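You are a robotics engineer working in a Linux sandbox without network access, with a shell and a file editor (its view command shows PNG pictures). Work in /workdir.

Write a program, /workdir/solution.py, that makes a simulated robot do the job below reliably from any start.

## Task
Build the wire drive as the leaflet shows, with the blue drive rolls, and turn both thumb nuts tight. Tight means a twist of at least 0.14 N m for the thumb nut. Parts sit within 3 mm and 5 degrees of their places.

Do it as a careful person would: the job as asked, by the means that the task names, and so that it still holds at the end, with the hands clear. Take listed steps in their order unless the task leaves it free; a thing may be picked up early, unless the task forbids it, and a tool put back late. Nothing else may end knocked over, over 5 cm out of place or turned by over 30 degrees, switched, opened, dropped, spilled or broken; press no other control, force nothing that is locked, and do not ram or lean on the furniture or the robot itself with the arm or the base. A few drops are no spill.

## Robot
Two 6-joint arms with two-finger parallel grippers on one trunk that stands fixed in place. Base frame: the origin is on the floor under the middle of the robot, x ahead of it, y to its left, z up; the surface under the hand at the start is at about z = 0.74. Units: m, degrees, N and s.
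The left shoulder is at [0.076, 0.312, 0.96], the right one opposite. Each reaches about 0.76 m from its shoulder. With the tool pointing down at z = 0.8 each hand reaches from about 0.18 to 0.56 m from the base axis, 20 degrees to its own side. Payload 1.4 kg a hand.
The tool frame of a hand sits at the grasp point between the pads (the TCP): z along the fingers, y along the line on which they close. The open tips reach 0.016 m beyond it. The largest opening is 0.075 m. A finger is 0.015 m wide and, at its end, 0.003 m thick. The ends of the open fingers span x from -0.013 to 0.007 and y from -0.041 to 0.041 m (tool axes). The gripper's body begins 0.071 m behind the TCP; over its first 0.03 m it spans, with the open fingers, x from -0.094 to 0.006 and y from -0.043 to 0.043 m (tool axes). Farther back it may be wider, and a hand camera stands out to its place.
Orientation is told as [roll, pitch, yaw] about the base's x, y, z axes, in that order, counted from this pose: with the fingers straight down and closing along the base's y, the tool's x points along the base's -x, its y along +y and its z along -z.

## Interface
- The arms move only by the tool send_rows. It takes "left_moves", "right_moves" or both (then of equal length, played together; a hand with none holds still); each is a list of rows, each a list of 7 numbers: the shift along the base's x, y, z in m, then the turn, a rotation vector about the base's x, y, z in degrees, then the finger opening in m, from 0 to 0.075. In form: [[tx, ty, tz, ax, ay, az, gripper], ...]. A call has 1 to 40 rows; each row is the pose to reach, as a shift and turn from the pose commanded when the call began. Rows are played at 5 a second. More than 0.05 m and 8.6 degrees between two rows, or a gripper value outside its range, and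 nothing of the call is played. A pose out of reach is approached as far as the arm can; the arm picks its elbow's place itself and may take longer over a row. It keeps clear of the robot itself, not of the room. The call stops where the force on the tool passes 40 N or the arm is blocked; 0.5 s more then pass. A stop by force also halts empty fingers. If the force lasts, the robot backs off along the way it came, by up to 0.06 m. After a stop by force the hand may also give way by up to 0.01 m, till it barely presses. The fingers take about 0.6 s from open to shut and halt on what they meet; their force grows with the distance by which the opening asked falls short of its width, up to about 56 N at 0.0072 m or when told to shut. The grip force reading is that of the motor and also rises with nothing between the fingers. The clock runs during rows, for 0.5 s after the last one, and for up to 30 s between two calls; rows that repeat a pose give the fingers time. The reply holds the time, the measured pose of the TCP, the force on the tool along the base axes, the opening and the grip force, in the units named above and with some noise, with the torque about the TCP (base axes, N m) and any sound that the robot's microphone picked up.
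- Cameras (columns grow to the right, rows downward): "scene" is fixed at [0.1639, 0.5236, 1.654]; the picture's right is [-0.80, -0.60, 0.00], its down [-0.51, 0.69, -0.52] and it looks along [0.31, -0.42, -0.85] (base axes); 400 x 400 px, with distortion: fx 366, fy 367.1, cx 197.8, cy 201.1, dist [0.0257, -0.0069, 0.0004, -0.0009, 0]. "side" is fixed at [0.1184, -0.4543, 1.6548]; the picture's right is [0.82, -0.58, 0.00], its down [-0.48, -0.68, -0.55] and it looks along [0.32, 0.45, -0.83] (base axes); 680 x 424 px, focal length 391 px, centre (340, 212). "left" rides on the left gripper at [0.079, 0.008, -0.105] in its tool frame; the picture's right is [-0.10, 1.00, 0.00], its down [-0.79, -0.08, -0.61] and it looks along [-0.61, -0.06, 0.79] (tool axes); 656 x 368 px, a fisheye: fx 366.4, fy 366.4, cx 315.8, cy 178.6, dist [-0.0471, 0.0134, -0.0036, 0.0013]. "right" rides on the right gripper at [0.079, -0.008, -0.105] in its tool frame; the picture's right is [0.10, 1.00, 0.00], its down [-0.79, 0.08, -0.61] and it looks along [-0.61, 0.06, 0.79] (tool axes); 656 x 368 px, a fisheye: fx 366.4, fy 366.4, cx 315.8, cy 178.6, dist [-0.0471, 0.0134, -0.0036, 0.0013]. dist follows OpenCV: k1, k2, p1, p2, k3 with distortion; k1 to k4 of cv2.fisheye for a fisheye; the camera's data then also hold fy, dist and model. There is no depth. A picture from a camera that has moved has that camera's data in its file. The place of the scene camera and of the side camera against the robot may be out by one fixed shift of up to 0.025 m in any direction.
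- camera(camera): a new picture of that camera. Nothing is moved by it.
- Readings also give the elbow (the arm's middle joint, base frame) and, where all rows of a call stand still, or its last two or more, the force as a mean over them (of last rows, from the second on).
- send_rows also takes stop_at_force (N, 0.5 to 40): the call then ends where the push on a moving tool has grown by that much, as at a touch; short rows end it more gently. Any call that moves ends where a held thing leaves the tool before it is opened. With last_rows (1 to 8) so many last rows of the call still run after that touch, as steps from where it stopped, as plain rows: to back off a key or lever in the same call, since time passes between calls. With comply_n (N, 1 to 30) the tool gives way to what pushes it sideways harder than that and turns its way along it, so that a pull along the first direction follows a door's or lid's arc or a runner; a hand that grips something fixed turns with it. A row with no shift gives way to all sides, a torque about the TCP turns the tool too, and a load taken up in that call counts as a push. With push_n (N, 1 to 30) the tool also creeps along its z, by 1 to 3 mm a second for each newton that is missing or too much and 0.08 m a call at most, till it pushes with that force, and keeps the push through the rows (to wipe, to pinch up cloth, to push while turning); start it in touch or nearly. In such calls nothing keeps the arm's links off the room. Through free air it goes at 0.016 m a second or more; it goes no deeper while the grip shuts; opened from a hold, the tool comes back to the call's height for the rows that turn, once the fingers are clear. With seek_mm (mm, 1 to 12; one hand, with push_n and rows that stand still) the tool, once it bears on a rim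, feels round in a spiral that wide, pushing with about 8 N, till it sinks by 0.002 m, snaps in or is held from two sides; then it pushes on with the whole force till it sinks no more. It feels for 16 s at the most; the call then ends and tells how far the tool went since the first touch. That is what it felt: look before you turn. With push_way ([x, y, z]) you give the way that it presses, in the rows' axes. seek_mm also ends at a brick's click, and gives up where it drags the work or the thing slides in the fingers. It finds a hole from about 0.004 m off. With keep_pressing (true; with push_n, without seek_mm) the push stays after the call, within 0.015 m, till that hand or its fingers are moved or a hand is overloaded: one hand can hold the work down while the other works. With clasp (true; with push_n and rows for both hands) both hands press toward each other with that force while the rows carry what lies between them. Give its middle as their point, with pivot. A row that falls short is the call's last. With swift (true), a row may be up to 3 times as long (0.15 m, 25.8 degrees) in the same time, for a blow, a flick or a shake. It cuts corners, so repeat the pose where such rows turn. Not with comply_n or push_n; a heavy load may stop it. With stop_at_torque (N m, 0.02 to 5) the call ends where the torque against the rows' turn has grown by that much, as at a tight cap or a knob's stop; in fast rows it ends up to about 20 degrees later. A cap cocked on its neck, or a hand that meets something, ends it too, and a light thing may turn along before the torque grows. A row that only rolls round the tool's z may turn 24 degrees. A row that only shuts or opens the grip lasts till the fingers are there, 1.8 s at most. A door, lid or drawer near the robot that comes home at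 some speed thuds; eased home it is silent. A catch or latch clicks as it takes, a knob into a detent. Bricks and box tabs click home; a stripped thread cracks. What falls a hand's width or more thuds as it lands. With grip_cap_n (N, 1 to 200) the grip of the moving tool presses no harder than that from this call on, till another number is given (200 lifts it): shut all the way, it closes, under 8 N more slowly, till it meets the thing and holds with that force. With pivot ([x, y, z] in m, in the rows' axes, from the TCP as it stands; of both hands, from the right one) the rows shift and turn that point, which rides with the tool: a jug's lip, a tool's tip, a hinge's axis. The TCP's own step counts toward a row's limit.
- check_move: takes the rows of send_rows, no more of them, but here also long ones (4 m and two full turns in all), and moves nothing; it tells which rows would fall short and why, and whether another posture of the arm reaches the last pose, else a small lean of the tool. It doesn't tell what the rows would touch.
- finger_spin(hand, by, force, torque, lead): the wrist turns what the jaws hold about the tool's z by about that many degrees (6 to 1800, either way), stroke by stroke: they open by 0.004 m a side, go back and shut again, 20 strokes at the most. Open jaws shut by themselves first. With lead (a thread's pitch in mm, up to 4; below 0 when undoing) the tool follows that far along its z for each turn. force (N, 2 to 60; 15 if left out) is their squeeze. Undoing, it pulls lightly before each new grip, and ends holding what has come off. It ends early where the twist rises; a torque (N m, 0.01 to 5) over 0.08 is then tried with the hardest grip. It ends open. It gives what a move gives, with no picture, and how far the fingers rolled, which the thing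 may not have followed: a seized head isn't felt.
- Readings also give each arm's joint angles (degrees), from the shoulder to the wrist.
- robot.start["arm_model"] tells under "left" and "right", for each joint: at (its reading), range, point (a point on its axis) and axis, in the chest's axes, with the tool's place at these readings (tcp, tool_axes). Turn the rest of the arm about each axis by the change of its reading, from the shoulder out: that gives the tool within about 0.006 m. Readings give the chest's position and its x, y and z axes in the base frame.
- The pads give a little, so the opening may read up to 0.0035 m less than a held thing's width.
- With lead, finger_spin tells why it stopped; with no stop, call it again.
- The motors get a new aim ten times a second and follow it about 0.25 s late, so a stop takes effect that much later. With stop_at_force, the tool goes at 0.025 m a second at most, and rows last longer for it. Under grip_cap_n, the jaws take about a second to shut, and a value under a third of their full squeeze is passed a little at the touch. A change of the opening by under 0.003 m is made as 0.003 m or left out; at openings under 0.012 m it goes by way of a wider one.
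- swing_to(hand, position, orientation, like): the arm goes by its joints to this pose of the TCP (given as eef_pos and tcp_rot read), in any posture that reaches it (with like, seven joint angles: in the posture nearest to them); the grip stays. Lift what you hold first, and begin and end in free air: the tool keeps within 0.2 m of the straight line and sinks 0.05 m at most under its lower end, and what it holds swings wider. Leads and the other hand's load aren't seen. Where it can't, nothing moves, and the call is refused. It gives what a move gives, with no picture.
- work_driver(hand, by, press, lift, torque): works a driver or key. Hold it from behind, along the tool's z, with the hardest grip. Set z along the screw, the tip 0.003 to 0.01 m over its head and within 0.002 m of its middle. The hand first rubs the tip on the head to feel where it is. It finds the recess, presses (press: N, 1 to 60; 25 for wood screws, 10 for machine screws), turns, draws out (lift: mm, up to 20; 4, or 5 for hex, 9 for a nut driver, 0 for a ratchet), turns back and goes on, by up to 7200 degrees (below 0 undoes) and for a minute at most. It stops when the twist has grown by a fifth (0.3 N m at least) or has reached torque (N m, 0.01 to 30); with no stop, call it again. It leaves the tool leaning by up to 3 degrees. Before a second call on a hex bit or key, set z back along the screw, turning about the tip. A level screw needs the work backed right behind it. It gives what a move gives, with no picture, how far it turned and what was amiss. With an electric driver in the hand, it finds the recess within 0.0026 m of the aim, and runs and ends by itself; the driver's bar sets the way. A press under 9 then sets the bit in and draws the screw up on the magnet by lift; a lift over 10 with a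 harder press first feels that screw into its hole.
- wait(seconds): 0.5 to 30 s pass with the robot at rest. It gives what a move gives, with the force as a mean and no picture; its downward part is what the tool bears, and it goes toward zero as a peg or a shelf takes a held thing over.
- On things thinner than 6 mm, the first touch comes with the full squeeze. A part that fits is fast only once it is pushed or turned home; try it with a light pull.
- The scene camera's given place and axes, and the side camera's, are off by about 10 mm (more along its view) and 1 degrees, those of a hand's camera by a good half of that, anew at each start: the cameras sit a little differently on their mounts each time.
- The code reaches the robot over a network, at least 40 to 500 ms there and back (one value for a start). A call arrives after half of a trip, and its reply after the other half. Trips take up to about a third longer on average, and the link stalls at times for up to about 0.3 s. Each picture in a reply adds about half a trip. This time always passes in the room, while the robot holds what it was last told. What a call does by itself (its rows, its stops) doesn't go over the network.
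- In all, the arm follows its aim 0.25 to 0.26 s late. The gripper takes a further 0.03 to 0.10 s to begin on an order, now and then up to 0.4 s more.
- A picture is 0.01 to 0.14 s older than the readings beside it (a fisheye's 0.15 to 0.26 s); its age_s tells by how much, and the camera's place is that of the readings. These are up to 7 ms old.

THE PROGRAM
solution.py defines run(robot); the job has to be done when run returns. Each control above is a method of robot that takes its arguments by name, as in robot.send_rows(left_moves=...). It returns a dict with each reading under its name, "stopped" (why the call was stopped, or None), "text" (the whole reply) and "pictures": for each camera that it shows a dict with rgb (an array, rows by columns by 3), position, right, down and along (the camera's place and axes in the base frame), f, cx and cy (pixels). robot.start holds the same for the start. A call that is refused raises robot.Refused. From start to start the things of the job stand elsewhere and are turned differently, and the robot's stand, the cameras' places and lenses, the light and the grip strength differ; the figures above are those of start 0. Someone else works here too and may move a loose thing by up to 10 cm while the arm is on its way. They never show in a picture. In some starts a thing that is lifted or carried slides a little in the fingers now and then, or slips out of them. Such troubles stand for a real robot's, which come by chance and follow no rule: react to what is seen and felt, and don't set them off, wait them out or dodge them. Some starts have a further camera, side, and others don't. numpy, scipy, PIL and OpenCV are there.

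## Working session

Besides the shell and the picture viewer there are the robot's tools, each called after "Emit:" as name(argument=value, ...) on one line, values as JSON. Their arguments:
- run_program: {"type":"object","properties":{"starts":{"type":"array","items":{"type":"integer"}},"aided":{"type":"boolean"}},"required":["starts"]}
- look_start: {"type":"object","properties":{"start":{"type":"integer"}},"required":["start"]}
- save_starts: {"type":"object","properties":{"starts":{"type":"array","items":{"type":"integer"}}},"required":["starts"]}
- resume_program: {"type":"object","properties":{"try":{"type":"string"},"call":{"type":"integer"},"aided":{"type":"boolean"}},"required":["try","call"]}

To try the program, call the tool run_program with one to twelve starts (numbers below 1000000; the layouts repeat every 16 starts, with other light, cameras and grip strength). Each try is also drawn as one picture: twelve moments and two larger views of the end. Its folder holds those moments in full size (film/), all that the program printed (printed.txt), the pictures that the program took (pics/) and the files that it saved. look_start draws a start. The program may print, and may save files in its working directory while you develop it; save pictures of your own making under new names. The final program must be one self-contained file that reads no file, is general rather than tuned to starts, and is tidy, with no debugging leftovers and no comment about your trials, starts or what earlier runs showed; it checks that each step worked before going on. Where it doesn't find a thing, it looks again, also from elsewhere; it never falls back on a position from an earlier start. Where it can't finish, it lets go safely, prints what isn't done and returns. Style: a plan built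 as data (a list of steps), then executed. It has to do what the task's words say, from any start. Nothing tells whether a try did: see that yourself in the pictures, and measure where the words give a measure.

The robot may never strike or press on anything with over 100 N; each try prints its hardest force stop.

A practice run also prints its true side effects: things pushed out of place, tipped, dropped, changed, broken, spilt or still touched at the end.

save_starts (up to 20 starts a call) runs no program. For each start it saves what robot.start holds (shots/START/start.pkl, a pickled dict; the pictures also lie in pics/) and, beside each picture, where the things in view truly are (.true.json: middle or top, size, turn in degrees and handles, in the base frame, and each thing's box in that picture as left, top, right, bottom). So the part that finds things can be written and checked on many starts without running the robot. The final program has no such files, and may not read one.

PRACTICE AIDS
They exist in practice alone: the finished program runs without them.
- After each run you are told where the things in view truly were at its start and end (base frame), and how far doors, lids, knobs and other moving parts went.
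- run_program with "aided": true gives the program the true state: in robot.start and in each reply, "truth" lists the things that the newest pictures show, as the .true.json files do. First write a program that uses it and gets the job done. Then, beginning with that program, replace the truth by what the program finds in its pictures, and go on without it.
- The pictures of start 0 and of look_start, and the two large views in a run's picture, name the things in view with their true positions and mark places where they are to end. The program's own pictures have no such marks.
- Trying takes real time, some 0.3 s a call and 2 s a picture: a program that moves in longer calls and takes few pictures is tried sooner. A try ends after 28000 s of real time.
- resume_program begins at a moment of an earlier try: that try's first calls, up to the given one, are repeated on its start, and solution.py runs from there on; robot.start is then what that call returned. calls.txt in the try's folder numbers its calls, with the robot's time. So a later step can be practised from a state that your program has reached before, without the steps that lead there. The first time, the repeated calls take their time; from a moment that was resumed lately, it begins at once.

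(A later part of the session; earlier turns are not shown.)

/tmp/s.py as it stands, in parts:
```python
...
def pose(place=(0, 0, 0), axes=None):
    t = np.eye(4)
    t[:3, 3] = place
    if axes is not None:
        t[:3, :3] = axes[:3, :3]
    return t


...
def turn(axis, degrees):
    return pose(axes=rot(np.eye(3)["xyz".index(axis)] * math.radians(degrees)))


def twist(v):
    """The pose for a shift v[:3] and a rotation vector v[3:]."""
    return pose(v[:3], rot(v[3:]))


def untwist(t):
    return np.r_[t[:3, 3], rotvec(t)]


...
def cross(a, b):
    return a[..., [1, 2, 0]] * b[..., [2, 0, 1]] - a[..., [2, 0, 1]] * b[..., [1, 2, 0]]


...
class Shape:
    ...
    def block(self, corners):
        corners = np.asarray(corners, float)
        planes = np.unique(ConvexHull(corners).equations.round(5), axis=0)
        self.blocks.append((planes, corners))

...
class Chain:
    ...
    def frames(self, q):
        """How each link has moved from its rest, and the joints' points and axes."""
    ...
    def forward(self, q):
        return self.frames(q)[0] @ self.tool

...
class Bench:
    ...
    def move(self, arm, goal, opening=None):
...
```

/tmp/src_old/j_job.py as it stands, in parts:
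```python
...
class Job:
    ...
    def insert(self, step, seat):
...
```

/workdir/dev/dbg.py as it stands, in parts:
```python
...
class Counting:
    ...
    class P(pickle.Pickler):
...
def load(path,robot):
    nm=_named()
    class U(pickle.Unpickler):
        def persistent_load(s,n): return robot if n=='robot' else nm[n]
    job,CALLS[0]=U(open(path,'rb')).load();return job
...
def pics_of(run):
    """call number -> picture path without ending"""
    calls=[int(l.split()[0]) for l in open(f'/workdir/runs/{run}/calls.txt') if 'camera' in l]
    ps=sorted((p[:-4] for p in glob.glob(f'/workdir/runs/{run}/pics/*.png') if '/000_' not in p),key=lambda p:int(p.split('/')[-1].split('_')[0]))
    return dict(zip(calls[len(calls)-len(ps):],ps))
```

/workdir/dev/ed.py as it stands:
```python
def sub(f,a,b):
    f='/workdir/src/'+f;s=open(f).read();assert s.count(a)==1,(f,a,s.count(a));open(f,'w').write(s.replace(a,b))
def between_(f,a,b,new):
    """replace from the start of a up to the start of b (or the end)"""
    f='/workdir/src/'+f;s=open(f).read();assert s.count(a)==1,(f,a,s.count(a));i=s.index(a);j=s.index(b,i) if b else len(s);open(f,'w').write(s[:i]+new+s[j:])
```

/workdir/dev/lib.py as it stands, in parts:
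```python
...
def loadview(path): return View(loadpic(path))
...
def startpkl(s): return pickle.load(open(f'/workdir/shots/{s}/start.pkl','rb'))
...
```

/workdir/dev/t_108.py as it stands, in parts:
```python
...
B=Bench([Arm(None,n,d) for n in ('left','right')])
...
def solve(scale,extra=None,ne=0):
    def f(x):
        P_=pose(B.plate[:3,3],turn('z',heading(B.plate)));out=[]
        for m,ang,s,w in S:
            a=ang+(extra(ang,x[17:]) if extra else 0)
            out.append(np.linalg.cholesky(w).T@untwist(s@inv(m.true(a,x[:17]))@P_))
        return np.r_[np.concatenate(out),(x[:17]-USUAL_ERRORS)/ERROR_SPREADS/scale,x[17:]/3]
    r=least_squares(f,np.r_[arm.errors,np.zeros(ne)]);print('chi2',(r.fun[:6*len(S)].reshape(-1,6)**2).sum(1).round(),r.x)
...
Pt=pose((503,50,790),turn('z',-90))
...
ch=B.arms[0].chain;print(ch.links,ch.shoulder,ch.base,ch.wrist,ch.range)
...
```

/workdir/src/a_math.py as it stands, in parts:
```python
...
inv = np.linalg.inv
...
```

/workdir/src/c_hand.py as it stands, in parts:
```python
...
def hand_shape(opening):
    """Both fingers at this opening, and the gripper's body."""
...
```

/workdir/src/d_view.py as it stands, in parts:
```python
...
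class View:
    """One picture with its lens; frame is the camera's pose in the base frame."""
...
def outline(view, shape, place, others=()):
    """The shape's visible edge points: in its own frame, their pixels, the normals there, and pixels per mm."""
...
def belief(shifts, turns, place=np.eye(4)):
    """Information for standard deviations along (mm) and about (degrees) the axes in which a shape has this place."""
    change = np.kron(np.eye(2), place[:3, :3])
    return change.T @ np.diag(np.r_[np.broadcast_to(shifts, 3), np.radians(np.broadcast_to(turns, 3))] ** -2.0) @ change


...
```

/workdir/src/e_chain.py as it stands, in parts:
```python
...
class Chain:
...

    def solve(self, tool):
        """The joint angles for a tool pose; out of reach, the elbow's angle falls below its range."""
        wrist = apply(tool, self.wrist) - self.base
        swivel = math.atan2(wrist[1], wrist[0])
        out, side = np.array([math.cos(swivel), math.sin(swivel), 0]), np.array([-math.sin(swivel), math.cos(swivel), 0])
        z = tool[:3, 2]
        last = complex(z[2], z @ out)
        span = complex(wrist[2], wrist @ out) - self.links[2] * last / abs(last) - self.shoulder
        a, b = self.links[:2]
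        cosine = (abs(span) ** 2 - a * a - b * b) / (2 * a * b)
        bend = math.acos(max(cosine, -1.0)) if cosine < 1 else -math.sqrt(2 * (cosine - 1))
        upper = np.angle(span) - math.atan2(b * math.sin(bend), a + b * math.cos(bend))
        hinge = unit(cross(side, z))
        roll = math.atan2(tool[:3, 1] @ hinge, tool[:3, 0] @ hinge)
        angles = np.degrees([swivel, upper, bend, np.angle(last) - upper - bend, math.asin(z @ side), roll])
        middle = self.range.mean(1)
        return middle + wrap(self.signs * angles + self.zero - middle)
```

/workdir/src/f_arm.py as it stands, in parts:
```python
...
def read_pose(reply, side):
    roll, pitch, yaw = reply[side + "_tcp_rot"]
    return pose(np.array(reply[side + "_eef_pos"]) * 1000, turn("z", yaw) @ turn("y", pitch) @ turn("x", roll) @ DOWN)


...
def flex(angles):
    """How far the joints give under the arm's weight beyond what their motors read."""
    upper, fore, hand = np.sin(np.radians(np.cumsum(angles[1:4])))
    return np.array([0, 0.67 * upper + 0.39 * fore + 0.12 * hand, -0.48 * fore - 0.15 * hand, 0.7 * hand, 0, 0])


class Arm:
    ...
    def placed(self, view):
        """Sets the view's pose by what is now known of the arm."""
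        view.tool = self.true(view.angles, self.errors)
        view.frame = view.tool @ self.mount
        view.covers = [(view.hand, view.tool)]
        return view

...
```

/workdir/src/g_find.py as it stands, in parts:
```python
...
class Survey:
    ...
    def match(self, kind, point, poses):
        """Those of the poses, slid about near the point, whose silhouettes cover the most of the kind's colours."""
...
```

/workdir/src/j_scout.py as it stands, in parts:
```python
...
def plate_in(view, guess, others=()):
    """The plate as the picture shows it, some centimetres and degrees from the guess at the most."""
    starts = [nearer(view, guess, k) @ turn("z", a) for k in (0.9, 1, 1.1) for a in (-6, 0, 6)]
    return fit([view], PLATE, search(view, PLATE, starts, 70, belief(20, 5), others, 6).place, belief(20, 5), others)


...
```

```bash
cd /workdir; cat >> dev/t_108.py <<'E'
print('#####',ch.zero,ch.signs)
for m,ang,s,w in sorted(S,key=lambda s:-s[1][2]):
    tool=Pt@s@inv(twist(np.r_[-1.1,0.2,-4,0,0,0]*DEGREES));q=m.chain.solve(tool)
    pa,pb=ch.frames(ang)[1],ch.frames(q)[1]
    print(ang.round(),'j4 shift',(pb[3]-pa[3]).round(1),'tcp',(ch.forward(q)-ch.forward(ang))[:3,3].round(1),'check',(tool-ch.forward(q))[:3,3].round(1),'rho %.1f %.1f'%(norm(pa[3]-pa[1]),norm(pb[3]-pb[1])))
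E
cd dev; python3 t_108.py | sed -n '/#####/,$p'
```

```text
##### [ -0.01  -0.    13.77 -13.77  90.    -0.01] [-1.  1.  1.  1.  1.  1.]
[ 29.  -2. 135.   3.  89.   5.] j4 shift [25.  -3.6 -6.8] tcp [  8.6  14.4 -20.4] check [-0. -0. -0.] rho 254.0 270.7
[ 21.  -1. 111.  64.  89. -64.] j4 shift [24.2 -2.8 -8.1] tcp [ 5.5  7.2 -7. ] check [-0.  0. -0.] rho 339.8 352.1
[-16.   2. 111.  62.  90. -66.] j4 shift [ 19.4  -9.2 -12.9] tcp [  1.1 -14.2 -12.6] check [-0. -0. -0.] rho 340.9 345.5
[-24.   9. 110.  62.  90.   5.] j4 shift [23.2 -6.4 -7.3] tcp [  0.7 -12.8  -1.5] check [-0. -0. -0.] rho 344.9 356.8
[ 27.  -5. 108.  59.  90.  -1.] j4 shift [26.3 -3.7 -6.2] tcp [ 6.2 13.6 -8.4] check [-0. -0. -0.] rho 352.6 364.8
[ 53.  20. 105.  33. 123.  69.] j4 shift [28.1 -1.2 -7.3] tcp [ 14.2  24.2 -13.5] check [-0. -0.  0.] rho 362.6 376.5
[  5.  22. 103.  34.  55. -59.] j4 shift [22.4 -4.2 -6.5] tcp [  3.7   0.6 -12.3] check [-0. -0. -0.] rho 367.5 385.8
[28. 28. 76. 59. 89. -0.] j4 shift [25.4 -2.3 -6.2] tcp [ 5.9 16.1 -8.1] check [-0. -0. -0.] rho 442.5 459.6
[12. 35. 59. 72. 90.  6.] j4 shift [22.5 -3.4 -7.9] tcp [-1.4  7.5 -8.3] check [-0. -0. -0.] rho 476.7 491.8
[-12.  36.  58.  71.  90.   6.] j4 shift [22.  -4.5 -5.5] tcp [-4.5 -5.5 -6.4] check [-0. -0. -0.] rho 478.9 493.7
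[ 12.  48.  57.  69.  60. -86.] j4 shift [20.  -1.9 -6.5] tcp [ 1.2  4.1 -8. ] check [-0. -0. -0.] rho 480.0 496.6
[15. 69. 39. 61. 94. 36.] j4 shift [15.1  3.9 -9.2] tcp [-12.   15.9  -9. ] check [ 0.2 -0.1  0. ] rho 503.8 516.1
[ 17.  69.  35.  67. 105.  82.] j4 shift [ 12.7   5.1 -10.1] tcp [-16.4  16.3 -11.9] check [ 0.6 -0.2  0.1] rho 507.0 515.9
```

```bash
cd /workdir; cat dev/t_plan.py | head -40; cat src/a_math.py; cat > dev/t_data.py <<'E'
"""Collects (angles, tool pose against the plate, weight) from the pictures of finished runs."""
from dbg import *
import re
L.LOG=lambda *a:None
def collect(run):
    r='/workdir/runs/'+run;P=pics_of(run);start=int(run.split('start')[1])
    cks=sorted(glob.glob(r+'/ck_[0-9]*.pkl'),key=lambda p:int(p.split('_')[-1][:-4]))
    if cks: J=load(cks[-1],None);B=J.bench
    else: return
    done={}
    for l in open(r+'/out.txt'):
        m=re.match(r'\[(\d+) \S+ DONE \d+ (fit|start) (.*) real',l)
        if m: done[m.group(3)]=int(m.group(1))
    GM={}
    for a in B.arms:
        d=json.load(open(r+'/pics/000_%s.json'%a.side));GM[a.side]=None
    out=[]
    for k,p in P.items():
        arm=B.arms['right' in p.split('/')[-1]];v=loadview(p)
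        v.arm,v.angles,v.hand=arm,arm.chain.solve(v.given@inv(GIVEN[arm.side])),hand_shape(75 if k<85 else 30)
        arm.placed(v)
        others=[(t.kind.shape,B.plate@t.place) for n,t in B.fitted.items() if done.get(n,1e9)<k+12]
        pts,px,_,sc=outline(v,PLATE,B.plate,others)
        if np.minimum(sc*PLATE.step,5).sum()<600: continue
        f=fit([v],PLATE,B.plate,belief(6,1.5),others,sigmas=(6,4,3,2,1.4,1,0.8,0.8))
        if f.score<0.45: f=max(f,plate_in(v,B.plate,others),key=lambda f:f.gain)
        if f.score>0.42 and f.length>600:
            out.append((k,arm.side,v.angles,inv(f.place)@v.tool,inv(inv(f.information+belief(50,20))*2+inv(belief(0.3,0.1))),f.score))
    pickle.dump((start,{a.side:(a.chain,a.errors) for a in B.arms},out),open('/workdir/v/data_%s.pkl'%run,'wb'))
    print(run,len(P),len(out),flush=True)
d=startpkl(108)
GIVEN={n:inv(read_pose(d,n))@View(d['pictures'][n]).given for n in ('left','right')}
if __name__=='__main__':
    for run in sys.argv[1:]: collect(run)
E
cd dev; python3 - <<'E'
from t_data import *
for s in (0,5,108):
    d=startpkl(s)
    print([ (inv(read_pose(d,n))@View(d['pictures'][n]).given)[:3].ravel().round(3) for n in ('left',)])
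E
```

```text
from lib import *
class R: pass
NAMES={'small gear':SMALL_GEAR,'large gear':LARGE_GEAR,'thumb nut':NUT,'middle wire guide':MIDDLE_GUIDE,'inlet guide':INLET_GUIDE,'left-hand pressure arm':LEFT_ARM,'right-hand pressure arm':RIGHT_ARM,'tensioner':TENSIONER,'drive roll':BLUE_ROLL}
def truth_things(lst):
    out={}
    for t in lst:
        if t['name'] not in NAMES: continue
        k=NAMES[t['name']];s=k.shape.skin;c=(s.min(0)+s.max(0))/2
        if k is TENSIONER: c=np.array([0,29.2,12])
        T=pose(np.array(t['centre'])*1000,turn('z',t['yaw']))@shift(-c[0],-c[1],0);T[2,3]=t['foot_top_z'][0]*1000
        out[(t['name'],tuple(t['centre']))]=Thing(k,T)
    return list(out.values())
def truth_of(s):
    L=truth_of0(s);R=[t for t in L if t.kind is BLUE_ROLL]
    for a in R:
        for b in R:
            if a is not b and abs(norm(a.place[:3,3]-b.place[:3,3])-106.07)<1.5 and abs(heading(a.place)-heading(b.place))<0.1: a.kind=YELLOW_ROLL
    for a in R:
        if a.kind is BLUE_ROLL and abs(wrap(heading(a.place),45))<0.01: a.kind=YELLOW_ROLL
    return L
def truth_of0(s):
    return truth_things(sum((json.load(open(f))['things'] for f in glob.glob(f'/workdir/shots/{s}/pics/*.true.json')),[]))
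SEATS=[(SMALL_GEAR,shift(*SMALL_PIN,0))]+[(k,shift(*p,z)) for k,z in ((LARGE_GEAR,0),(BLUE_ROLL,8.3),(NUT,20.3)) for p in STUDS]+[(MIDDLE_GUIDE,shift(0,0,-6.5)),(INLET_GUIDE,shift(*INLET_POCKET,-6.5)),(LEFT_ARM,shift(*ARM_PINS[0],0)),(RIGHT_ARM,shift(*ARM_PINS[1],0))]+[(TENSIONER,shift(*p,0)) for p in SIDE_PINS]
if __name__=='__main__':
    P=pickle.load(open('dev/plates.pkl','rb'))
    for s in map(int,sys.argv[1:]):
        d=startpkl(s);B=Bench([Arm(None,n,d) for n in ('left','right')]);B.plate=upright(P[s]);B.plate[2,3]=790;B.loose=truth_of(s)
        print('---',s,B.plate[:3,3],heading(B.plate))
        for k,seat in SEATS:
            t0=time.time();best=None
            for th in B.loose:
                if th.kind is k:
                    w=B.carries(th,B.plate@seat)
                    if w and (best is None or w[0][0]<best[0][0]): best=(w[0],th,len(w))
            if best:
                (c,a,g,wd,goal),th,n=best;print(k.name,th.place[:2,3],a.side,round(c,2),n,'tilt',round(180-lean(g)),wd,a.angles(th.place@g).round(),a.angles(goal@g).round(),round(time.time()-t0,1));B.loose.remove(th)
            else: print(k.name,'NONE',[t.place[:2,3] for t in B.loose if t.kind is k])
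            B.fitted.append(Thing(k,seat))
def true_plate(s):
    Y=[t for t in truth_of(s) if t.kind is YELLOW_ROLL]
import functools
import itertools
import math

import cv2
import numpy as np
from scipy.spatial import ConvexHull


# ---------------------------------------------------------------- poses (4 x 4, millimetres)

DOWN = np.diag([-1.0, 1.0, -1.0, 1.0])
inv = np.linalg.inv
norm = np.linalg.norm


def unit(v):
    return np.asarray(v, float) / norm(v)


def wrap(degrees, period=360.0):
    return (degrees + period / 2) % period - period / 2


def rot(vector):
    return cv2.Rodrigues(np.asarray(vector, float).reshape(3, 1))[0]


def rotvec(matrix):
    r = matrix[:3, :3]
    v = np.array([r[2, 1] - r[1, 2], r[0, 2] - r[2, 0], r[1, 0] - r[0, 1]]) / 2
    sine, cosine = norm(v), (np.trace(r) - 1) / 2
    if sine < 1e-9:
        return v if cosine > 0 else cv2.Rodrigues(np.ascontiguousarray(r))[0].ravel()
    return v * math.atan2(sine, cosine) / sine


def pose(place=(0, 0, 0), axes=None):
    t = np.eye(4)
    t[:3, 3] = place
    if axes is not None:
        t[:3, :3] = axes[:3, :3]
    return t


def shift(x=0.0, y=0.0, z=0.0):
    return pose((x, y, z))


def turn(axis, degrees):
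    return pose(axes=rot(np.eye(3)["xyz".index(axis)] * math.radians(degrees)))


def twist(v):
    """The pose for a shift v[:3] and a rotation vector v[3:]."""
    return pose(v[:3], rot(v[3:]))


def untwist(t):
    return np.r_[t[:3, 3], rotvec(t)]


def apply(t, points):
    return np.asarray(points, float) @ t[:3, :3].T + t[:3, 3]


def heading(t):
    return math.degrees(math.atan2(t[1, 0] - t[0, 1], t[0, 0] + t[1, 1]))


def lean(t):
    return math.degrees(math.acos(min(1.0, max(-1.0, t[2, 2]))))


def angle(t):
    return math.degrees(norm(rotvec(t)))


def upright(t):
    return pose(t[:3, 3], turn("z", heading(t)))


def between(a, b, share):
    return pose(a[:3, 3] + share * (b[:3, 3] - a[:3, 3]),
                rot(share * rotvec(b @ inv(a))) @ a[:3, :3])


def cross(a, b):
    return a[..., [1, 2, 0]] * b[..., [2, 0, 1]] - a[..., [2, 0, 1]] * b[..., [1, 2, 0]]
[array([  -0.1 ,   -0.79,   -0.61,   79.68,    0.99,   -0.08,   -0.06,    7.11,   -0.  ,   -0.61,    0.79, -104.78])]
[array([  -0.1 ,   -0.79,   -0.61,   79.57,    0.99,   -0.08,   -0.06,    6.89,   -0.  ,   -0.61,    0.79, -104.65])]
[array([  -0.1 ,   -0.79,   -0.61,   78.59,    0.99,   -0.08,   -0.06,    6.95,    0.  ,   -0.61,    0.79, -105.11])]
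```

Emit:
save_starts(starts=[103,105,106,107,109,110,111,112,113,114,115,120,125])

```text
shots/103: start.pkl, pics/000_scene.true.json, pics/000_right.true.json, pics/000_left.true.json, pics/000_side.true.json
shots/105: start.pkl, pics/000_scene.true.json, pics/000_right.true.json, pics/000_left.true.json, pics/000_side.true.json
shots/106: start.pkl, pics/000_scene.true.json, pics/000_right.true.json, pics/000_left.true.json, pics/000_side.true.json
shots/107: start.pkl, pics/000_scene.true.json, pics/000_right.true.json, pics/000_left.true.json, pics/000_side.true.json
shots/109: start.pkl, pics/000_scene.true.json, pics/000_right.true.json, pics/000_left.true.json, pics/000_side.true.json
shots/110: start.pkl, pics/000_scene.true.json, pics/000_right.true.json, pics/000_left.true.json, pics/000_side.true.json
shots/111: start.pkl, pics/000_scene.true.json, pics/000_right.true.json, pics/000_left.true.json, pics/000_side.true.json
shots/112: start.pkl, pics/000_scene.true.json, pics/000_right.true.json, pics/000_left.true.json, pics/000_side.true.json
shots/113: start.pkl, pics/000_scene.true.json, pics/000_right.true.json, pics/000_left.true.json, pics/000_side.true.json
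shots/114: start.pkl, pics/000_scene.true.json, pics/000_right.true.json, pics/000_left.true.json, pics/000_side.true.json
shots/115: start.pkl, pics/000_scene.true.json, pics/000_right.true.json, pics/000_left.true.json, pics/000_side.true.json
shots/120: start.pkl, pics/000_scene.true.json, pics/000_right.true.json, pics/000_left.true.json, pics/000_side.true.json
shots/125: start.pkl, pics/000_scene.true.json, pics/000_right.true.json, pics/000_left.true.json, pics/000_side.true.json
```

```bash
cd /workdir/dev; python3 - <<'E'
s=open('t_data.py').read()
s=s.replace("""    else: return
""","""    else: return
    d=startpkl(start);GIVEN={n:inv(read_pose(d,n))@View(d['pictures'][n]).given for n in ('left','right')}
""").replace("""d=startpkl(108)
GIVEN={n:inv(read_pose(d,n))@View(d['pictures'][n]).given for n in ('left','right')}
""","")
open('t_data.py','w').write(s)
E
cat >> t_108.py <<'E'
pickle.dump((108,{a.side:(a.chain,a.errors) for a in B.arms},[(0,m.side,ang,s,w,0.6) for m,ang,s,w in B.sights]),open('/workdir/v/data_046_start108.pkl','wb'))
E
python3 t_108.py >/dev/null; (timeout 560 python3 t_data.py 046_start110 046_start115 045_start103 046_start105 046_start106 046_start107 &  timeout 560 python3 t_data.py 046_start111 046_start112 046_start113 046_start114 046_start120 046_start125 045_start109; wait)
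```

```text
046_start111 134 92
046_start110 195 156
046_start112 179 121
046_start113 135 99
046_start115 193 111
046_start114 194 142
045_start103 139 96
046_start120 141 98
046_start105 139 102
046_start125 145 105
046_start106 148 110
045_start109 174 128
046_start107 158 118
```

```bash
cd /workdir/dev; cat > t_model.py <<'E'
from lib import *
from scipy.optimize import least_squares
D=[]
for f in sorted(glob.glob('/workdir/v/data_*.pkl')):
    s,arms,out=pickle.load(open(f,'rb'))
    Pt=pose((391.7,-319.9,790),turn('z',-135)) if s%16==8 else pose((503,50,790),turn('z',-90))
    for side,(ch,err) in arms.items():
        o=[x for x in out if x[1]==side]
        D.append((s,side,ch,err,Pt,o))
def jac(ch,q):
    moved,points,axes=ch.frames(q);tcp=(moved@ch.tool)[:3,3]
    return np.vstack([cross(axes,tcp-points).T*math.pi/180,axes.T])
def foot(ch,e):
    middle=ch.base+(0,0,870);return pose(middle)@twist(np.r_[e,0]*DEGREES)@pose(-middle)
def A(ch,q,x): return foot(ch,x[12:17])@ch.forward(q+x[:6]+flex(q))@twist(x[6:12]*DEGREES)
def Bm(ch,q,x):
    return foot(ch,np.r_[0,0,0,x[15:17]])@ch.forward(q+x[:6]+flex(q)+np.linalg.solve(jac(ch,q),np.r_[x[12:15],0,0,0]))@twist(x[6:12]*DEGREES)
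SP=ERROR_SPREADS*np.r_[np.ones(12),3,3,3,1,1]
def fitm(model,ch,Pt,o,x0,usual=USUAL_ERRORS,sp=SP):
    Ls=[np.linalg.cholesky(inv(inv(x[4])+inv(belief(0.4,0.12)))).T for x in o]
    def r(x): return np.array([untwist(s@inv(model(ch,ang,x))@Pt) for _,_,ang,s,w,_ in o])
    def f(x):
        e=np.einsum('nij,nj->ni',Ls,r(x));c=(e**2).sum(1,keepdims=True)
        return np.r_[(e*np.sqrt(np.log1p(c/15)*15/c)).ravel(),(x-usual)/sp]
    res=least_squares(f,x0,method='lm',xtol=1e-4,ftol=1e-4);return res.x,res.cost*2/len(o),r(res.x)
if __name__=='__main__':
  R=[]
  for s,side,ch,err,Pt,o in D[int(sys.argv[1])::2]:
    o=o[:8]+o[8::max(1,len(o)//22)]
    xa,ca,ra=fitm(A,ch,Pt,o,err);xb,cb,rb=fitm(Bm,ch,Pt,o,xa)
    print(s,side[0],len(o),'A %.1f B %.1f'%(ca,cb),'minbend %.0f'%min(x[2][2] for x in o),xb[:6].round(1),xb[6:12].round(1),xb[12:].round(1),flush=True)
    R.append((s,side,xa,xb))
  pickle.dump(R,open('/workdir/v/fit%s.pkl'%sys.argv[1],'wb'))
E
(python3 t_model.py 0 > ../v/f0.txt & python3 t_model.py 1 > ../v/f1.txt; wait); cat ../v/f0.txt ../v/f1.txt
```

```text
103 l 34 A 5.7 B 5.4 minbend 44 [-0.7 -0.2  0.7 -2.4 -2.1  0.9] [-1.3  0.4 -4.2  0.1  0.1 -0. ] [-8.4  2.  -3.8  0.1 -1.2]
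109 l 33 A 6.2 B 6.2 minbend 48 [ 0.2 -0.1  1.   0.3  0.5  2.8] [-0.4  0.5 -4.  -0.1  0.1 -0.1] [ 5.6  0.5 -1.8 -0.  -1.1]
105 l 35 A 3.8 B 3.8 minbend 48 [ 0.   0.1  0.9  0.  -0.2  4. ] [-1.   0.7 -3.5  0.   0.2 -0.1] [ 4.   2.4 -1.7 -0.  -1.1]
106 l 29 A 5.7 B 5.5 minbend 43 [-0.2 -0.1  1.   2.7 -0.   4. ] [-0.7 -0.5 -3.7 -0.1 -0.  -0. ] [15.1  1.4 -4.2  0.2 -1.3]
107 l 34 A 4.7 B 4.7 minbend 41 [ 0.5 -0.6  0.5 -0.9  2.   2.4] [-0.9  0.6 -4.   0.   0.2 -0.1] [-3.1 -1.9 -4.8 -0.1 -0.8]
108 l 13 A 15.8 B 7.7 minbend 35 [-0.6 -0.   1.   6.1  0.1 -5.1] [-1.9 -0.7 -3.6  0.   0.2  0.1] [29.3 -5.4 -8.5  0.  -1.5]
110 l 31 A 6.0 B 5.0 minbend 53 [-0.2  0.   0.7  5.3 -0.6  1.2] [-1.4 -0.5 -4.5  0.1  0.1  0. ] [24.8 -1.2 -8.4  0.1 -1.4]
111 l 37 A 4.4 B 4.4 minbend 50 [ 0.1 -0.6  0.7 -0.5  0.8 -1.1] [-1.6 -0.2 -3.3  0.1  0.2  0. ] [-1.1 -1.9 -3.8 -0.2 -0.8]
112 l 29 A 4.7 B 4.6 minbend 46 [ 0.7 -0.4  0.4 -0.4  2.1 -0.9] [-2.   0.7 -4.7  0.   0.1 -0. ] [-1.5 -3.  -2.9 -0.1 -0.5]
113 l 34 A 5.2 B 5.1 minbend 49 [ 0.6 -0.1  1.   1.   1.7 -1.3] [-0.3  0.2 -3.1 -0.2  0.3  0. ] [ 8.1 -2.7 -3.8 -0.3 -1.3]
114 l 34 A 5.8 B 5.5 minbend 51 [-1.  -0.1  0.9  2.6 -3.6 -0.3] [ 0.1 -0.6 -3.8 -0.   0.1  0. ] [14.6  4.1 -3.7  0.2 -0.9]
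115 l 37 A 10.9 B 10.7 minbend 17 [-0.1 -0.7  1.6 -5.5 -1.  -1.9] [-1.   0.4 -2.  -0.   0.   0. ] [-16.3   1.1   3.9   0.   -0.8]
120 l 7 A 5.8 B 5.8 minbend 27 [-0.9 -0.5  1.1 -1.4 -1.7 -0.6] [ 0.7  0.7 -4.5 -0.1  0.  -0. ] [-3.  -2.6 -3.9 -0.  -1.2]
125 l 31 A 4.0 B 4.0 minbend 48 [ 0.1 -0.2  1.1  0.3  0.4  2.5] [-1.  -0.5 -3.9 -0.   0.1 -0. ] [ 6.   1.4 -3.  -0.1 -1.1]
103 r 36 A 5.8 B 5.2 minbend 46 [ 0.5 -0.1  0.5  4.3  1.  -0.7] [ 0.2 -1.2 -4.1  0.2  0.1  0. ] [21.3  2.2 -6.1 -0.2 -1. ]
109 r 27 A 8.0 B 6.8 minbend 45 [ 0.2 -0.2  0.1 -4.2 -0.6 -3.9] [-1.6 -1.5 -4.6  0.3  0.3  0. ] [-18.   -0.2  -1.7  -0.4  -0.7]
105 r 40 A 5.8 B 5.8 minbend 45 [-0.4 -0.1  0.8 -0.9 -1.3 -2.6] [-0.2 -1.5 -4.6  0.1  0.3  0. ] [ 0.5  1.4 -1.1 -0.1 -0.9]
106 r 39 A 6.3 B 6.1 minbend 37 [ 0.8 -0.5  1.   0.8  2.7  1.6] [ 0.7  0.5 -3.4  0.   0.3  0. ] [ 9.   0.9 -3.4 -0.1 -1. ]
107 r 33 A 5.9 B 5.3 minbend 45 [0.8 0.2 0.6 2.6 2.4 1.8] [ 0.2 -1.  -2.5  0.1 -0.   0.1] [13.   3.1 -2.3  0.2 -1.2]
108 r 5 A 6.9 B 6.9 minbend 27 [ 0.1 -0.5  0.7  0.7  0.3  3.5] [-0.   0.4 -3.8  0.1  0.3  0. ] [ 6.2 -2.7 -5.7 -0.1 -1. ]
110 r 35 A 7.8 B 7.0 minbend 42 [ 0.4 -0.3  0.9  3.7  1.7 -1. ] [ 0.2 -0.7 -4.9  0.3  0.1  0. ] [20.2  4.3 -6.4 -0.  -1. ]
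111 r 27 A 4.5 B 4.4 minbend 48 [ 0.  -0.4  0.7  1.4 -0.2 -0.3] [ 0.8  0.2 -4.7  0.1  0.3 -0. ] [10.  -0.  -4.3 -0.  -0.7]
112 r 30 A 5.6 B 5.6 minbend 45 [ 0.2 -0.2  0.4 -1.1  0.2  2. ] [ 0.8 -1.  -3.7  0.2  0.3  0.1] [-1.7 -1.  -2.7  0.2 -0.9]
113 r 39 A 5.1 B 5.1 minbend 47 [ 0.2  0.1  1.  -1.   0.5 -0. ] [ 0.9  0.2 -4.1 -0.1  0.5 -0. ] [ 2.4  0.2 -2.9 -0.1 -1.5]
114 r 33 A 6.8 B 6.8 minbend 45 [-0.4 -0.5  1.2 -1.6 -0.9 -3.2] [-0.8  1.1 -3.3  0.2  0.  -0.1] [-2.1  0.5 -3.  -0.3 -1.2]
115 r 27 A 5.6 B 4.6 minbend 40 [ 0.4 -0.3  1.5  2.9  1.  -0.5] [-0.8 -1.4 -3.3  0.2  0.1  0.1] [18.7  3.1 -3.  -0.2 -1.2]
120 r 29 A 4.0 B 3.9 minbend 79 [ 0.1 -0.8  0.9  2.   0.  -2.6] [-2.1  0.6 -4.1  0.   0.1 -0.1] [10.1  1.7 -5.5  0.2 -0.6]
125 r 30 A 6.5 B 5.5 minbend 43 [ 0.4 -0.2 -0.1 -4.1 -0.5 -3.7] [-0.7  0.4 -5.3  0.3  0.3 -0.1] [-16.4  -3.2  -1.4  -0.5  -0.6]
```

```bash
cd /workdir/dev; cat > t_model2.py <<'E'
from t_model import *
R={(s,side):(xa,xb) for k in '01' for s,side,xa,xb in pickle.load(open('/workdir/v/fit%s.pkl'%k,'rb'))}
X=np.array([v[1] for v in R.values()])
F=np.c_[np.ones(len(X)),X[:,3:6]]
co=np.linalg.lstsq(F,X,rcond=None)[0]
print(co.round(2));print('res sd',(X-F@co).std(0).round(2));print('sd',X.std(0).round(2))
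for s,side,ch,err,Pt,o in D:
    xa,xb=R[s,side]
    for k,_,ang,sn,w,sc in sorted(o,key=lambda x:x[2][2])[:3]:
        if ang[2]<43:
            qt=ch.solve(inv(foot(ch,np.r_[0,0,0,xb[15:17]]))@Pt@sn@inv(twist(xb[6:12]*DEGREES)))
            print(s,side,k,ang.round(),'cx %.0f'%xb[12],'true bend %.1f'%qt[2],'A',(Pt@sn-A(ch,ang,xa))[:3,3].round(1),'B',(Pt@sn-Bm(ch,ang,xb))[:3,3].round(1),'%.2f'%sc)
E
python3 t_model2.py; grep -h "DONE 18" ../runs/046_*/out.txt
```

```text
[[ 0.03 -0.27  0.81  0.    0.    0.   -0.52 -0.07 -3.91  0.06  0.18 -0.    3.33  0.2  -3.25 -0.06 -1.01]
 [-0.04  0.03  0.02  1.    0.   -0.   -0.01 -0.11 -0.02 -0.   -0.01  0.01  4.31  0.13 -0.69  0.03 -0.05]
 [ 0.32 -0.03 -0.04  0.    1.    0.   -0.01  0.03  0.08  0.01  0.02  0.   -0.09 -0.37  0.04 -0.05  0.03]
 [ 0.    0.02  0.01 -0.    0.    1.    0.11  0.06  0.05 -0.02 -0.01 -0.    0.08  0.28  0.08  0.04 -0.02]]
res sd [0.18 0.23 0.35 0.   0.   0.   0.85 0.7  0.69 0.12 0.11 0.04 1.85 2.24 1.43 0.13 0.23]
sd [ 0.46  0.25  0.36  2.72  1.38  2.42  0.89  0.76  0.71  0.13  0.12  0.05 11.89  2.39  2.35  0.18  0.27]
103 left 515 [ 34.  63.  39.  55. 109.  34.] cx -8 true bend 47.5 A [0.  0.7 0.1] B [0.8 0.  0.3] 0.43
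106 left 601 [24. 55. 43. 70. 89. -9.] cx 15 true bend 31.6 A [0.9 1.8 0.3] B [1.6 1.5 0.7] 0.56
106 right 562 [ 17.  74.  37.  57.  43. -77.] cx 9 true bend 27.9 A [-0.3 -0.2  1.3] B [ 0.4 -0.1  1.2] 0.54
106 right 558 [ 17.  72.  39.  59.  43. -76.] cx 9 true bend 31.1 A [-0.5 -0.4 -0.1] B [-0.  -0.5 -0.1] 0.51
106 right 564 [ 17.  73.  39.  56.  43. -77.] cx 9 true bend 30.5 A [-0.3  0.2  1.3] B [0.2 0.2 1.2] 0.52
107 left 497 [ -6.  70.  32.  71.  57. -77.] cx -3 true bend 37.7 A [0.6 1.5 2. ] B [1.1 1.6 2. ] 0.50
107 left 481 [ -6.  65.  41.  66.  62. -73.] cx -3 true bend 45.6 A [-0.1 -0.3  2.1] B [ 0.1 -0.1  2.1] 0.50
108 left 0 [ 17.  69.  35.  67. 105.  82.] cx 29 true bend 5.5 A [-13.2   5.1  -1.8] B [ 2.5 -1.3 -0.3] 0.60
108 left 0 [15. 69. 39. 61. 94. 36.] cx 29 true bend 8.8 A [-11.    4.3  -1. ] B [ 0.7  0.6 -0.7] 0.60
108 right 0 [ 47.  64.  27.  79. 108.  61.] cx 6 true bend 28.0 A [-1.3  1.5  0. ] B [-1.3  1.4 -0. ] 0.60
110 right 220 [ 37.  58.  42.  62.  78. -36.] cx 20 true bend 27.4 A [-1.8  0.8  0.3] B [-0.7  1.6  0.9] 0.55
112 left 546 [ 28.  60.  41.  73.  74. -60.] cx -1 true bend 41.7 A [ 0.3  0.5 -0.1] B [ 0.3  0.5 -0.1] 0.56
114 right 729 [  6.  75.  42.  29.  57. -34.] cx -2 true bend 45.6 A [0.4 0.3 1.7] B [0.5 0.3 1.7] 0.49
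115 left 529 [28. 67. 17. 86. 86. 34.] cx -16 true bend 43.1 A [-15.9   8.2 -29.3] B [127.7 -68.8  33.5] 0.45
115 left 536 [28. 68. 20. 86. 90. 34.] cx -16 true bend 53.3 A [-12.4   5.4  -3.8] B [ 37.  -21.2  15.6] 0.57
115 left 539 [27. 69. 20. 81. 88. 33.] cx -16 true bend 53.5 A [-12.1   6.9  -4.5] B [ 32.  -15.7  12.3] 0.44
115 right 169 [ 42.  60.  40.  53.  81. -16.] cx 19 true bend 25.6 A [-0.6 -0.8  0.5] B [0.4 0.3 1.1] 0.70
115 right 633 [ 35.  62.  42.  49. 103.  28.] cx 19 true bend 29.4 A [-2.1  0.9 -1.2] B [-0.6  1.8 -0.8] 0.45
115 right 636 [ 35.  62.  42.  50. 104.  33.] cx 19 true bend 27.4 A [-1.9 -0.7 -0.9] B [-0.5  0.2 -0.6] 0.46
120 left 62 [ 57.  63.  27.  61.  80. -18.] cx -3 true bend 29.2 A [ 0.4 -0.2  0.1] B [ 0.4 -0.2  0.1] 0.56
120 left 66 [67. 62. 31. 59. 99. 17.] cx -3 true bend 32.5 A [-0.5 -0.2 -0.5] B [-0.5 -0.1 -0.5] 0.54
125 right 198 [ 34.  61.  43.  63.  74. -35.] cx -16 true bend 55.3 A [-0.5 -0.6 -0.3] B [ 0.2 -0.1  0.1] 0.54
[584 1401s] DONE 18 review right tensioner real 2278 cpu 152
[614 1612s] DONE 18 review right tensioner real 2514 cpu 174
[658 1670s] DONE 18 review right tensioner real 2545 cpu 182
[782 1994s] DONE 18 review right tensioner real 3151 cpu 213
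[577 1370s] DONE 18 review right tensioner real 2179 cpu 149
[758 2089s] DONE 18 review right tensioner real 3078 cpu 191
[593 1384s] DONE 18 review right tensioner real 2265 cpu 151
[843 1921s] DONE 18 review right tensioner real 2864 cpu 226
[798 1950s] DONE 18 review right tensioner real 3247 cpu 267
[612 1568s] DONE 18 review right tensioner real 2337 cpu 146
[622 1421s] DONE 18 review right tensioner real 2311 cpu 157
```

```bash
cd /workdir; cp -r src bak/src_4; cat dev/ed.py; python3 - <<'E'
import sys;sys.path.insert(0,'dev')
from ed import *
sub('e_chain.py','''    def solve(self, tool):
        """The joint angles for a tool pose; out of reach, the elbow's angle falls below its range."""
''','''    def nudge(self, q, move):
        """The joints' turns that shift the tool by this much to first order, held in check near the straight elbow."""
        swivel, upper, bend, wrist, aside, _ = np.radians((q - self.zero) * self.signs).tolist()
        a, b, c = (cmath.rect(*link) for link in zip(self.links, (upper, upper + bend, upper + bend + wrist)))
        flat = complex(*move[:2]) * cmath.rect(1, -swivel)
        swing = flat.imag / (self.shoulder + a + b + c).imag * c / abs(c)
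        pitch = swing.real * math.tan(aside)
        span = (complex(move[2], flat.real) - 1j * c * pitch) * math.sin(bend) / (math.sin(bend) ** 2 + 0.009) / abs(a * b)
        first, second = (span * b.conjugate()).real, -(span * a.conjugate()).real
        return self.signs * np.degrees([flat.imag / (self.shoulder + a + b + c).imag, first, second - first, pitch - second,
                                        -swing.imag, swing.real / math.cos(aside)])

    def solve(self, tool, least=-math.inf):
        """The joint angles for a tool pose. Out of reach the elbow's bend is negative, unless it is kept to a least one."""
''')
sub('e_chain.py','''        bend = math.acos(max(cosine, -1.0)) if cosine < 1 else -math.sqrt(2 * (cosine - 1))
''','''        bend = max(math.acos(max(cosine, -1.0)) if cosine < 1 else -math.sqrt(2 * (cosine - 1)), math.radians(least))
''')
sub('a_math.py','import functools\n','import cmath\nimport functools\n')
E
cd dev; cat > t_n.py <<'E'
from t_model import *
ch=D[0][2];rng=np.random.default_rng(0)
for ch in (D[0][2],D[1][2]):
  for q in ([20,30,80,50,60,-50],[-40,60,45,50,130,70],[10,0,130,-20,90,0],[15,69,30,60,94,36]):
    q=np.array(q,float);c=np.array([20,7,-6.])
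    J=jac(ch,q)*np.r_[np.full(3,0.18/math.pi),np.ones(3)][:,None]
    print(ch.nudge(q,c),np.degrees(J.T@np.linalg.solve(J@J.T+1e-4*np.eye(6),np.r_[c/1000,0,0,0])))
t=time.time()
for _ in range(1000): ch.nudge(q,c)
print(time.time()-t)
E
python3 t_n.py
```

```text
def sub(f,a,b):
    f='/workdir/src/'+f;s=open(f).read();assert s.count(a)==1,(f,a,s.count(a));open(f,'w').write(s.replace(a,b))
def between_(f,a,b,new):
    """replace from the start of a up to the start of b (or the end)"""
    f='/workdir/src/'+f;s=open(f).read();assert s.count(a)==1,(f,a,s.count(a));i=s.index(a);j=s.index(b,i) if b else len(s);open(f,'w').write(s[:i]+new+s[j:])
[-1.8   4.24 -5.22  1.95 -0.61 -1.95] [-1.79  4.27 -5.23  1.93 -0.61 -1.94]
[  0.81   8.37 -14.72   6.96   0.34   0.96] [  0.8    8.4  -14.7    6.89   0.34   0.94]
[-1.88  4.6  -3.1  -1.5  -1.77 -0.64] [-1.88  4.64 -3.12 -1.52 -1.76 -0.64]
[ -1.26  11.75 -22.04  10.21  -0.45  -1.18] [ -1.26  11.81 -21.93  10.01  -0.45  -1.18]
[-0.03  5.1  -6.43  1.35 -0.01 -0.04] [-0.03  5.13 -6.44  1.33 -0.01 -0.04]
[ 1.96  5.13 -8.64  5.    0.83  2.32] [ 1.95  5.15 -8.62  4.95  0.82  2.31]
[ 0.62  5.12 -3.62 -1.5   0.58  0.21] [ 0.62  5.17 -3.65 -1.52  0.58  0.21]
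[  0.17  14.3  -27.1   12.81   0.06   0.16] [  0.16  14.36 -26.98  12.6    0.06   0.16]
0.009422540664672852
```

```bash
cd /workdir; python3 - <<'E'
import sys;sys.path.insert(0,'dev')
from ed import *
between_('e_chain.py','        swing = flat.imag /','    def solve(','''        swing, last = flat.imag / (self.shoulder + a + b + c).imag, c / abs(c)
        pitch = swing * last.real * math.tan(aside)
        span = (complex(move[2], flat.real) - 1j * c * pitch) / abs(a * b) * math.sin(bend) / (math.sin(bend) ** 2 + 0.009)
        first, second = (span * b.conjugate()).real, -(span * a.conjugate()).real
        return self.signs * np.degrees([swing, first, second - first, pitch - second, -swing * last.imag, swing * last.real / math.cos(aside)])

''')
E
cd dev; python3 t_n.py | tail -3; cat > t_model3.py <<'E'
from t_model import *
from scipy.sparse import lil_matrix
R={(s,side):(xa,xb) for k in '01' for s,side,xa,xb in pickle.load(open('/workdir/v/fit%s.pkl'%k,'rb'))}
# global: const foot shift x,z ; flex 6 ; couplings 4 ; usual 17
def model(ch,q,x,g):
    u,f,h=np.sin(np.radians(np.cumsum(q[1:4])))
    fl=np.array([g[8]*x[4],g[2]*u+g[3]*f+g[4]*h,g[5]*f+g[6]*h,g[7]*h,0,0])
    return foot(ch,np.r_[g[0],0,g[1],x[15:17]])@ch.forward(q+x[:6]+fl+ch.nudge(q,x[12:15]+x[3]*np.array([g[9],0,g[10]])))@twist(x[6:12]*DEGREES)
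G0=np.array([0,0,0.67,0.39,0.12,-0.48,-0.15,0.7,0.32,4.3,-0.7])
U0=np.r_[0,-0.27,0.8,0,0,0,-0.5,0,-3.9,0,0.18,0,3.3,0,-3.25,0,-1.0]
SP=np.r_[0.25,0.3,0.4,2.8,1.8,2.4,0.9,0.8,0.8,0.15,0.15,0.1,2,2.3,1.5,0.17,0.25]
DD=[]
for s,side,ch,err,Pt,o in D:
    o=[x for x in o if x[2][2]>19];o=o[:8]+sorted(o[8:],key=lambda x:x[2][2])[:3]+o[8::max(1,len(o)//14)]
    x=R[s,side][1].copy();x[0]-=0.32*x[4];x[12]-=4.3*x[3];x[14]+=0.7*x[3]
    DD.append([s,side,ch,Pt,o,np.array([np.linalg.cholesky(inv(inv(v[4])+inv(belief(0.4,0.12)))).T for v in o]),x])
def res(d,x,g):
    s,side,ch,Pt,o,Ls,_=d
    return np.einsum('nij,nj->ni',Ls,np.array([untwist(sn@inv(model(ch,ang,x,g))@Pt) for _,_,ang,sn,w,_ in o]))
if __name__=='__main__':
  g=G0.copy();U=U0.copy();GS=np.r_[5,5,np.full(6,0.4),0.2,0.5,0.5]*(1e-3 if sys.argv[1]=='fix' else 1);free=np.array([0,1,1,0,0,0,1,0,1,0,1,0,1,0,1,0,1.])
  for it in range(4):
    n=len(g)+17;H=np.diag(np.r_[GS**-2.0,np.where(free,1e-2,1e6)]);b=-H@np.r_[g-G0,U-U0];keep=[];tot=0;cnt=0
    for d in DD:
        x=d[6];e=res(d,x,g);c=(e**2).sum(1);w=np.repeat(1/(1+c/15),6);tot+=(15*np.log1p(c/15)).sum()+(((x-U)/SP)**2).sum();cnt+=len(c)
        Jx=np.array([(res(d,x+0.01*k,g)-e).ravel() for k in np.eye(17)]).T*100;Jg=np.array([(res(d,x,g+0.01*k)-e).ravel() for k in np.eye(len(g))]).T*100
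        Jx=np.vstack([Jx,np.diag(1/SP)]);Jg=np.block([[Jg,np.zeros((len(Jg),17))],[np.zeros((17,len(g))),-np.diag(1/SP)]]);r=np.r_[e.ravel(),(x-U)/SP];w=np.r_[w,np.ones(17)]
        Axx=(Jx.T*w)@Jx;Axg=(Jx.T*w)@Jg;bx=-(Jx.T*w)@r;K=np.linalg.solve(Axx,np.c_[Axg,bx])
        H+=(Jg.T*w)@Jg-Axg.T@K[:,:-1];b+=-(Jg.T*w)@r-Axg.T@K[:,-1];keep.append(K)
    dl=np.linalg.solve(H,b);g+=dl[:len(g)];U+=dl[len(g):]
    for d,K in zip(DD,keep): d[6]=d[6]+K[:,-1]-K[:,:-1]@dl
    print(tot/cnt,g,U,flush=True)
  print('sd g',np.sqrt(np.diag(inv(H)))[:len(g)]);print('sd x',np.array([d[6] for d in DD]).std(0))
  pickle.dump((g,U,[d[6] for d in DD]),open('/workdir/v/glob_%s.pkl'%sys.argv[1],'wb'))
E
(python3 t_model3.py fix > ../v/f0.txt & python3 t_model3.py free > ../v/f1.txt; wait); cat ../v/f0.txt ../v/f1.txt
```

```text
[ 0.62  5.12 -3.62 -1.5   0.58  0.21] [ 0.62  5.17 -3.65 -1.52  0.58  0.21]
[  0.17  14.3  -27.1   12.81   0.06   0.16] [  0.16  14.36 -26.98  12.6    0.06   0.16]
0.009476184844970703
6.190975433248824 [ 0.    0.    0.67  0.39  0.12 -0.48 -0.15  0.7   0.32  4.3  -0.7 ] [ 0.   -0.24  0.82  0.    0.   -0.   -0.65 -0.   -3.75  0.    0.2   0.    3.4   0.   -3.58 -0.   -1.09]
5.6743378565006575 [ 0.    0.    0.67  0.39  0.12 -0.48 -0.15  0.7   0.32  4.3  -0.7 ] [ 0.   -0.25  0.81  0.    0.   -0.   -0.67 -0.   -3.73  0.    0.2   0.    3.36  0.   -3.65 -0.   -1.09]
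5.660433613552792 [ 0.    0.    0.67  0.39  0.12 -0.48 -0.15  0.7   0.32  4.3  -0.7 ] [ 0.   -0.25  0.81  0.    0.   -0.   -0.67 -0.   -3.73  0.    0.2   0.    3.35  0.   -3.66 -0.   -1.08]
5.658963561885933 [ 0.    0.    0.67  0.39  0.12 -0.48 -0.15  0.7   0.32  4.3  -0.7 ] [ 0.   -0.25  0.81  0.    0.   -0.   -0.67 -0.   -3.73  0.    0.2   0.    3.35  0.   -3.67 -0.   -1.08]
sd g [0. 0. 0. 0. 0. 0. 0. 0. 0. 0. 0.]
sd x [0.19 0.2  0.26 2.69 1.38 2.46 0.77 0.81 0.47 0.1  0.1  0.01 1.41 2.28 0.54 0.14 0.24]
6.190975433248824 [-0.09  5.22  0.61  0.13  0.2   0.11  0.09  0.25  0.3   4.3  -0.61] [ 0.    0.01  0.47  0.    0.   -0.   -0.75 -0.   -4.11  0.    0.2   0.    4.28  0.   -8.   -0.   -1.04]
5.412925229291692 [-0.13  6.07  0.6   0.11  0.22  0.15  0.08  0.23  0.3   4.3  -0.61] [ 0.    0.06  0.45  0.    0.   -0.   -0.77 -0.   -4.1   0.    0.21  0.    4.44  0.   -8.65 -0.   -1.04]
5.387829298777634 [-0.14  6.2   0.59  0.11  0.22  0.15  0.08  0.22  0.3   4.29 -0.62] [ 0.    0.06  0.45  0.    0.   -0.   -0.77 -0.   -4.1   0.    0.21  0.    4.47  0.   -8.75 -0.   -1.04]
5.385406874561354 [-0.16  6.26  0.59  0.11  0.22  0.16  0.08  0.23  0.3   4.29 -0.62] [ 0.    0.06  0.45  0.    0.   -0.   -0.77 -0.   -4.1   0.    0.21  0.    4.51  0.   -8.81 -0.   -1.04]
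sd g [0.43 1.29 0.03 0.12 0.08 0.13 0.13 0.12 0.04 0.15 0.12]
sd x [0.19 0.21 0.25 2.75 1.39 2.45 0.73 0.79 0.48 0.11 0.11 0.01 1.35 2.2  0.63 0.14 0.24]
```

```bash
cd /workdir; grep -n "angles(\|\.true(\|LEAST_BEND\|\.errors\|chain\.\|flex" src/*.py dev/dbg.py dev/faults.py | grep -v "^src/f_arm\|^src/e_chain"
```

```text
src/h_bench.py:33:        state = np.r_[self.plate[:3, 3], heading(self.plate), np.concatenate([arm.errors for arm in self.arms])]
src/h_bench.py:43:                    return untwist(seen @ inv(arm.true(angles, x[4:])) @ pose(x[:3], turn("z", x[3])))
src/h_bench.py:77:            corners = [first] + [pose(unit((arm.chain.base - middle[:3, 3]) * (1, 1, 0)) * pull) @ middle] * (pull > 0) + [last]
src/i_grips.py:37:    q = arm.angles(tool)
src/i_grips.py:38:    margin = np.r_[np.delete(q - arm.chain.range[:, 0], 2), arm.chain.range[:, 1] - q].min()
src/i_grips.py:39:    wrist = apply(tool, arm.chain.wrist) - arm.chain.base
src/i_grips.py:40:    return max(0.0, (48 - q[2]) / (48 - LEAST_BEND), (22 - margin) / 18, (260 - norm(wrist[:2])) / 100)
src/i_grips.py:44:    worst, q = strain(arm, tool), arm.angles(tool)
src/i_grips.py:88:                cost += max(max(0, 54 - arm.angles(t)[2]) ** 2 / 60 + 20 * (strain(arm, t) >= 1) for t in tools)
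src/j_scout.py:10:    x, y = point[:2] - arm.chain.base[:2]
src/j_scout.py:66:            arm = min(bench.arms, key=lambda a: norm(guess[:3, 3] - a.chain.base))
src/j_scout.py:67:            tilt = np.clip(math.degrees(math.atan2(norm((guess[:3, 3] - arm.chain.base)[:2]) - 200, 290)) - 27, 0, 35)
src/j_scout.py:81:        options = [(tool, arm.angles(tool)) for tool in tools if strain(arm, tool) < 0.5 and tool[2, 3] > centre[2] + 85]
src/j_scout.py:104:        reach = np.min([norm((cells - arm.chain.base)[:, :2], axis=1) for arm in self.bench.arms], axis=0)
dev/dbg.py:38:        B=a[0].bench;print(T,'STOCK',len(a[0].views),'views; plate',B.plate[:3,3],fmt(heading(B.plate)),'leaflet',B.leaflet[:3,3],fmt(heading(B.leaflet)),'bare',len(B.bare),'lost',[t.kind.name for t in B.loose if t.lost],'res',np.array([untwist(s@inv(m.true(ang,m.errors))@B.plate)/DEGREES for m,ang,s,w in B.sights]).std(0))
```

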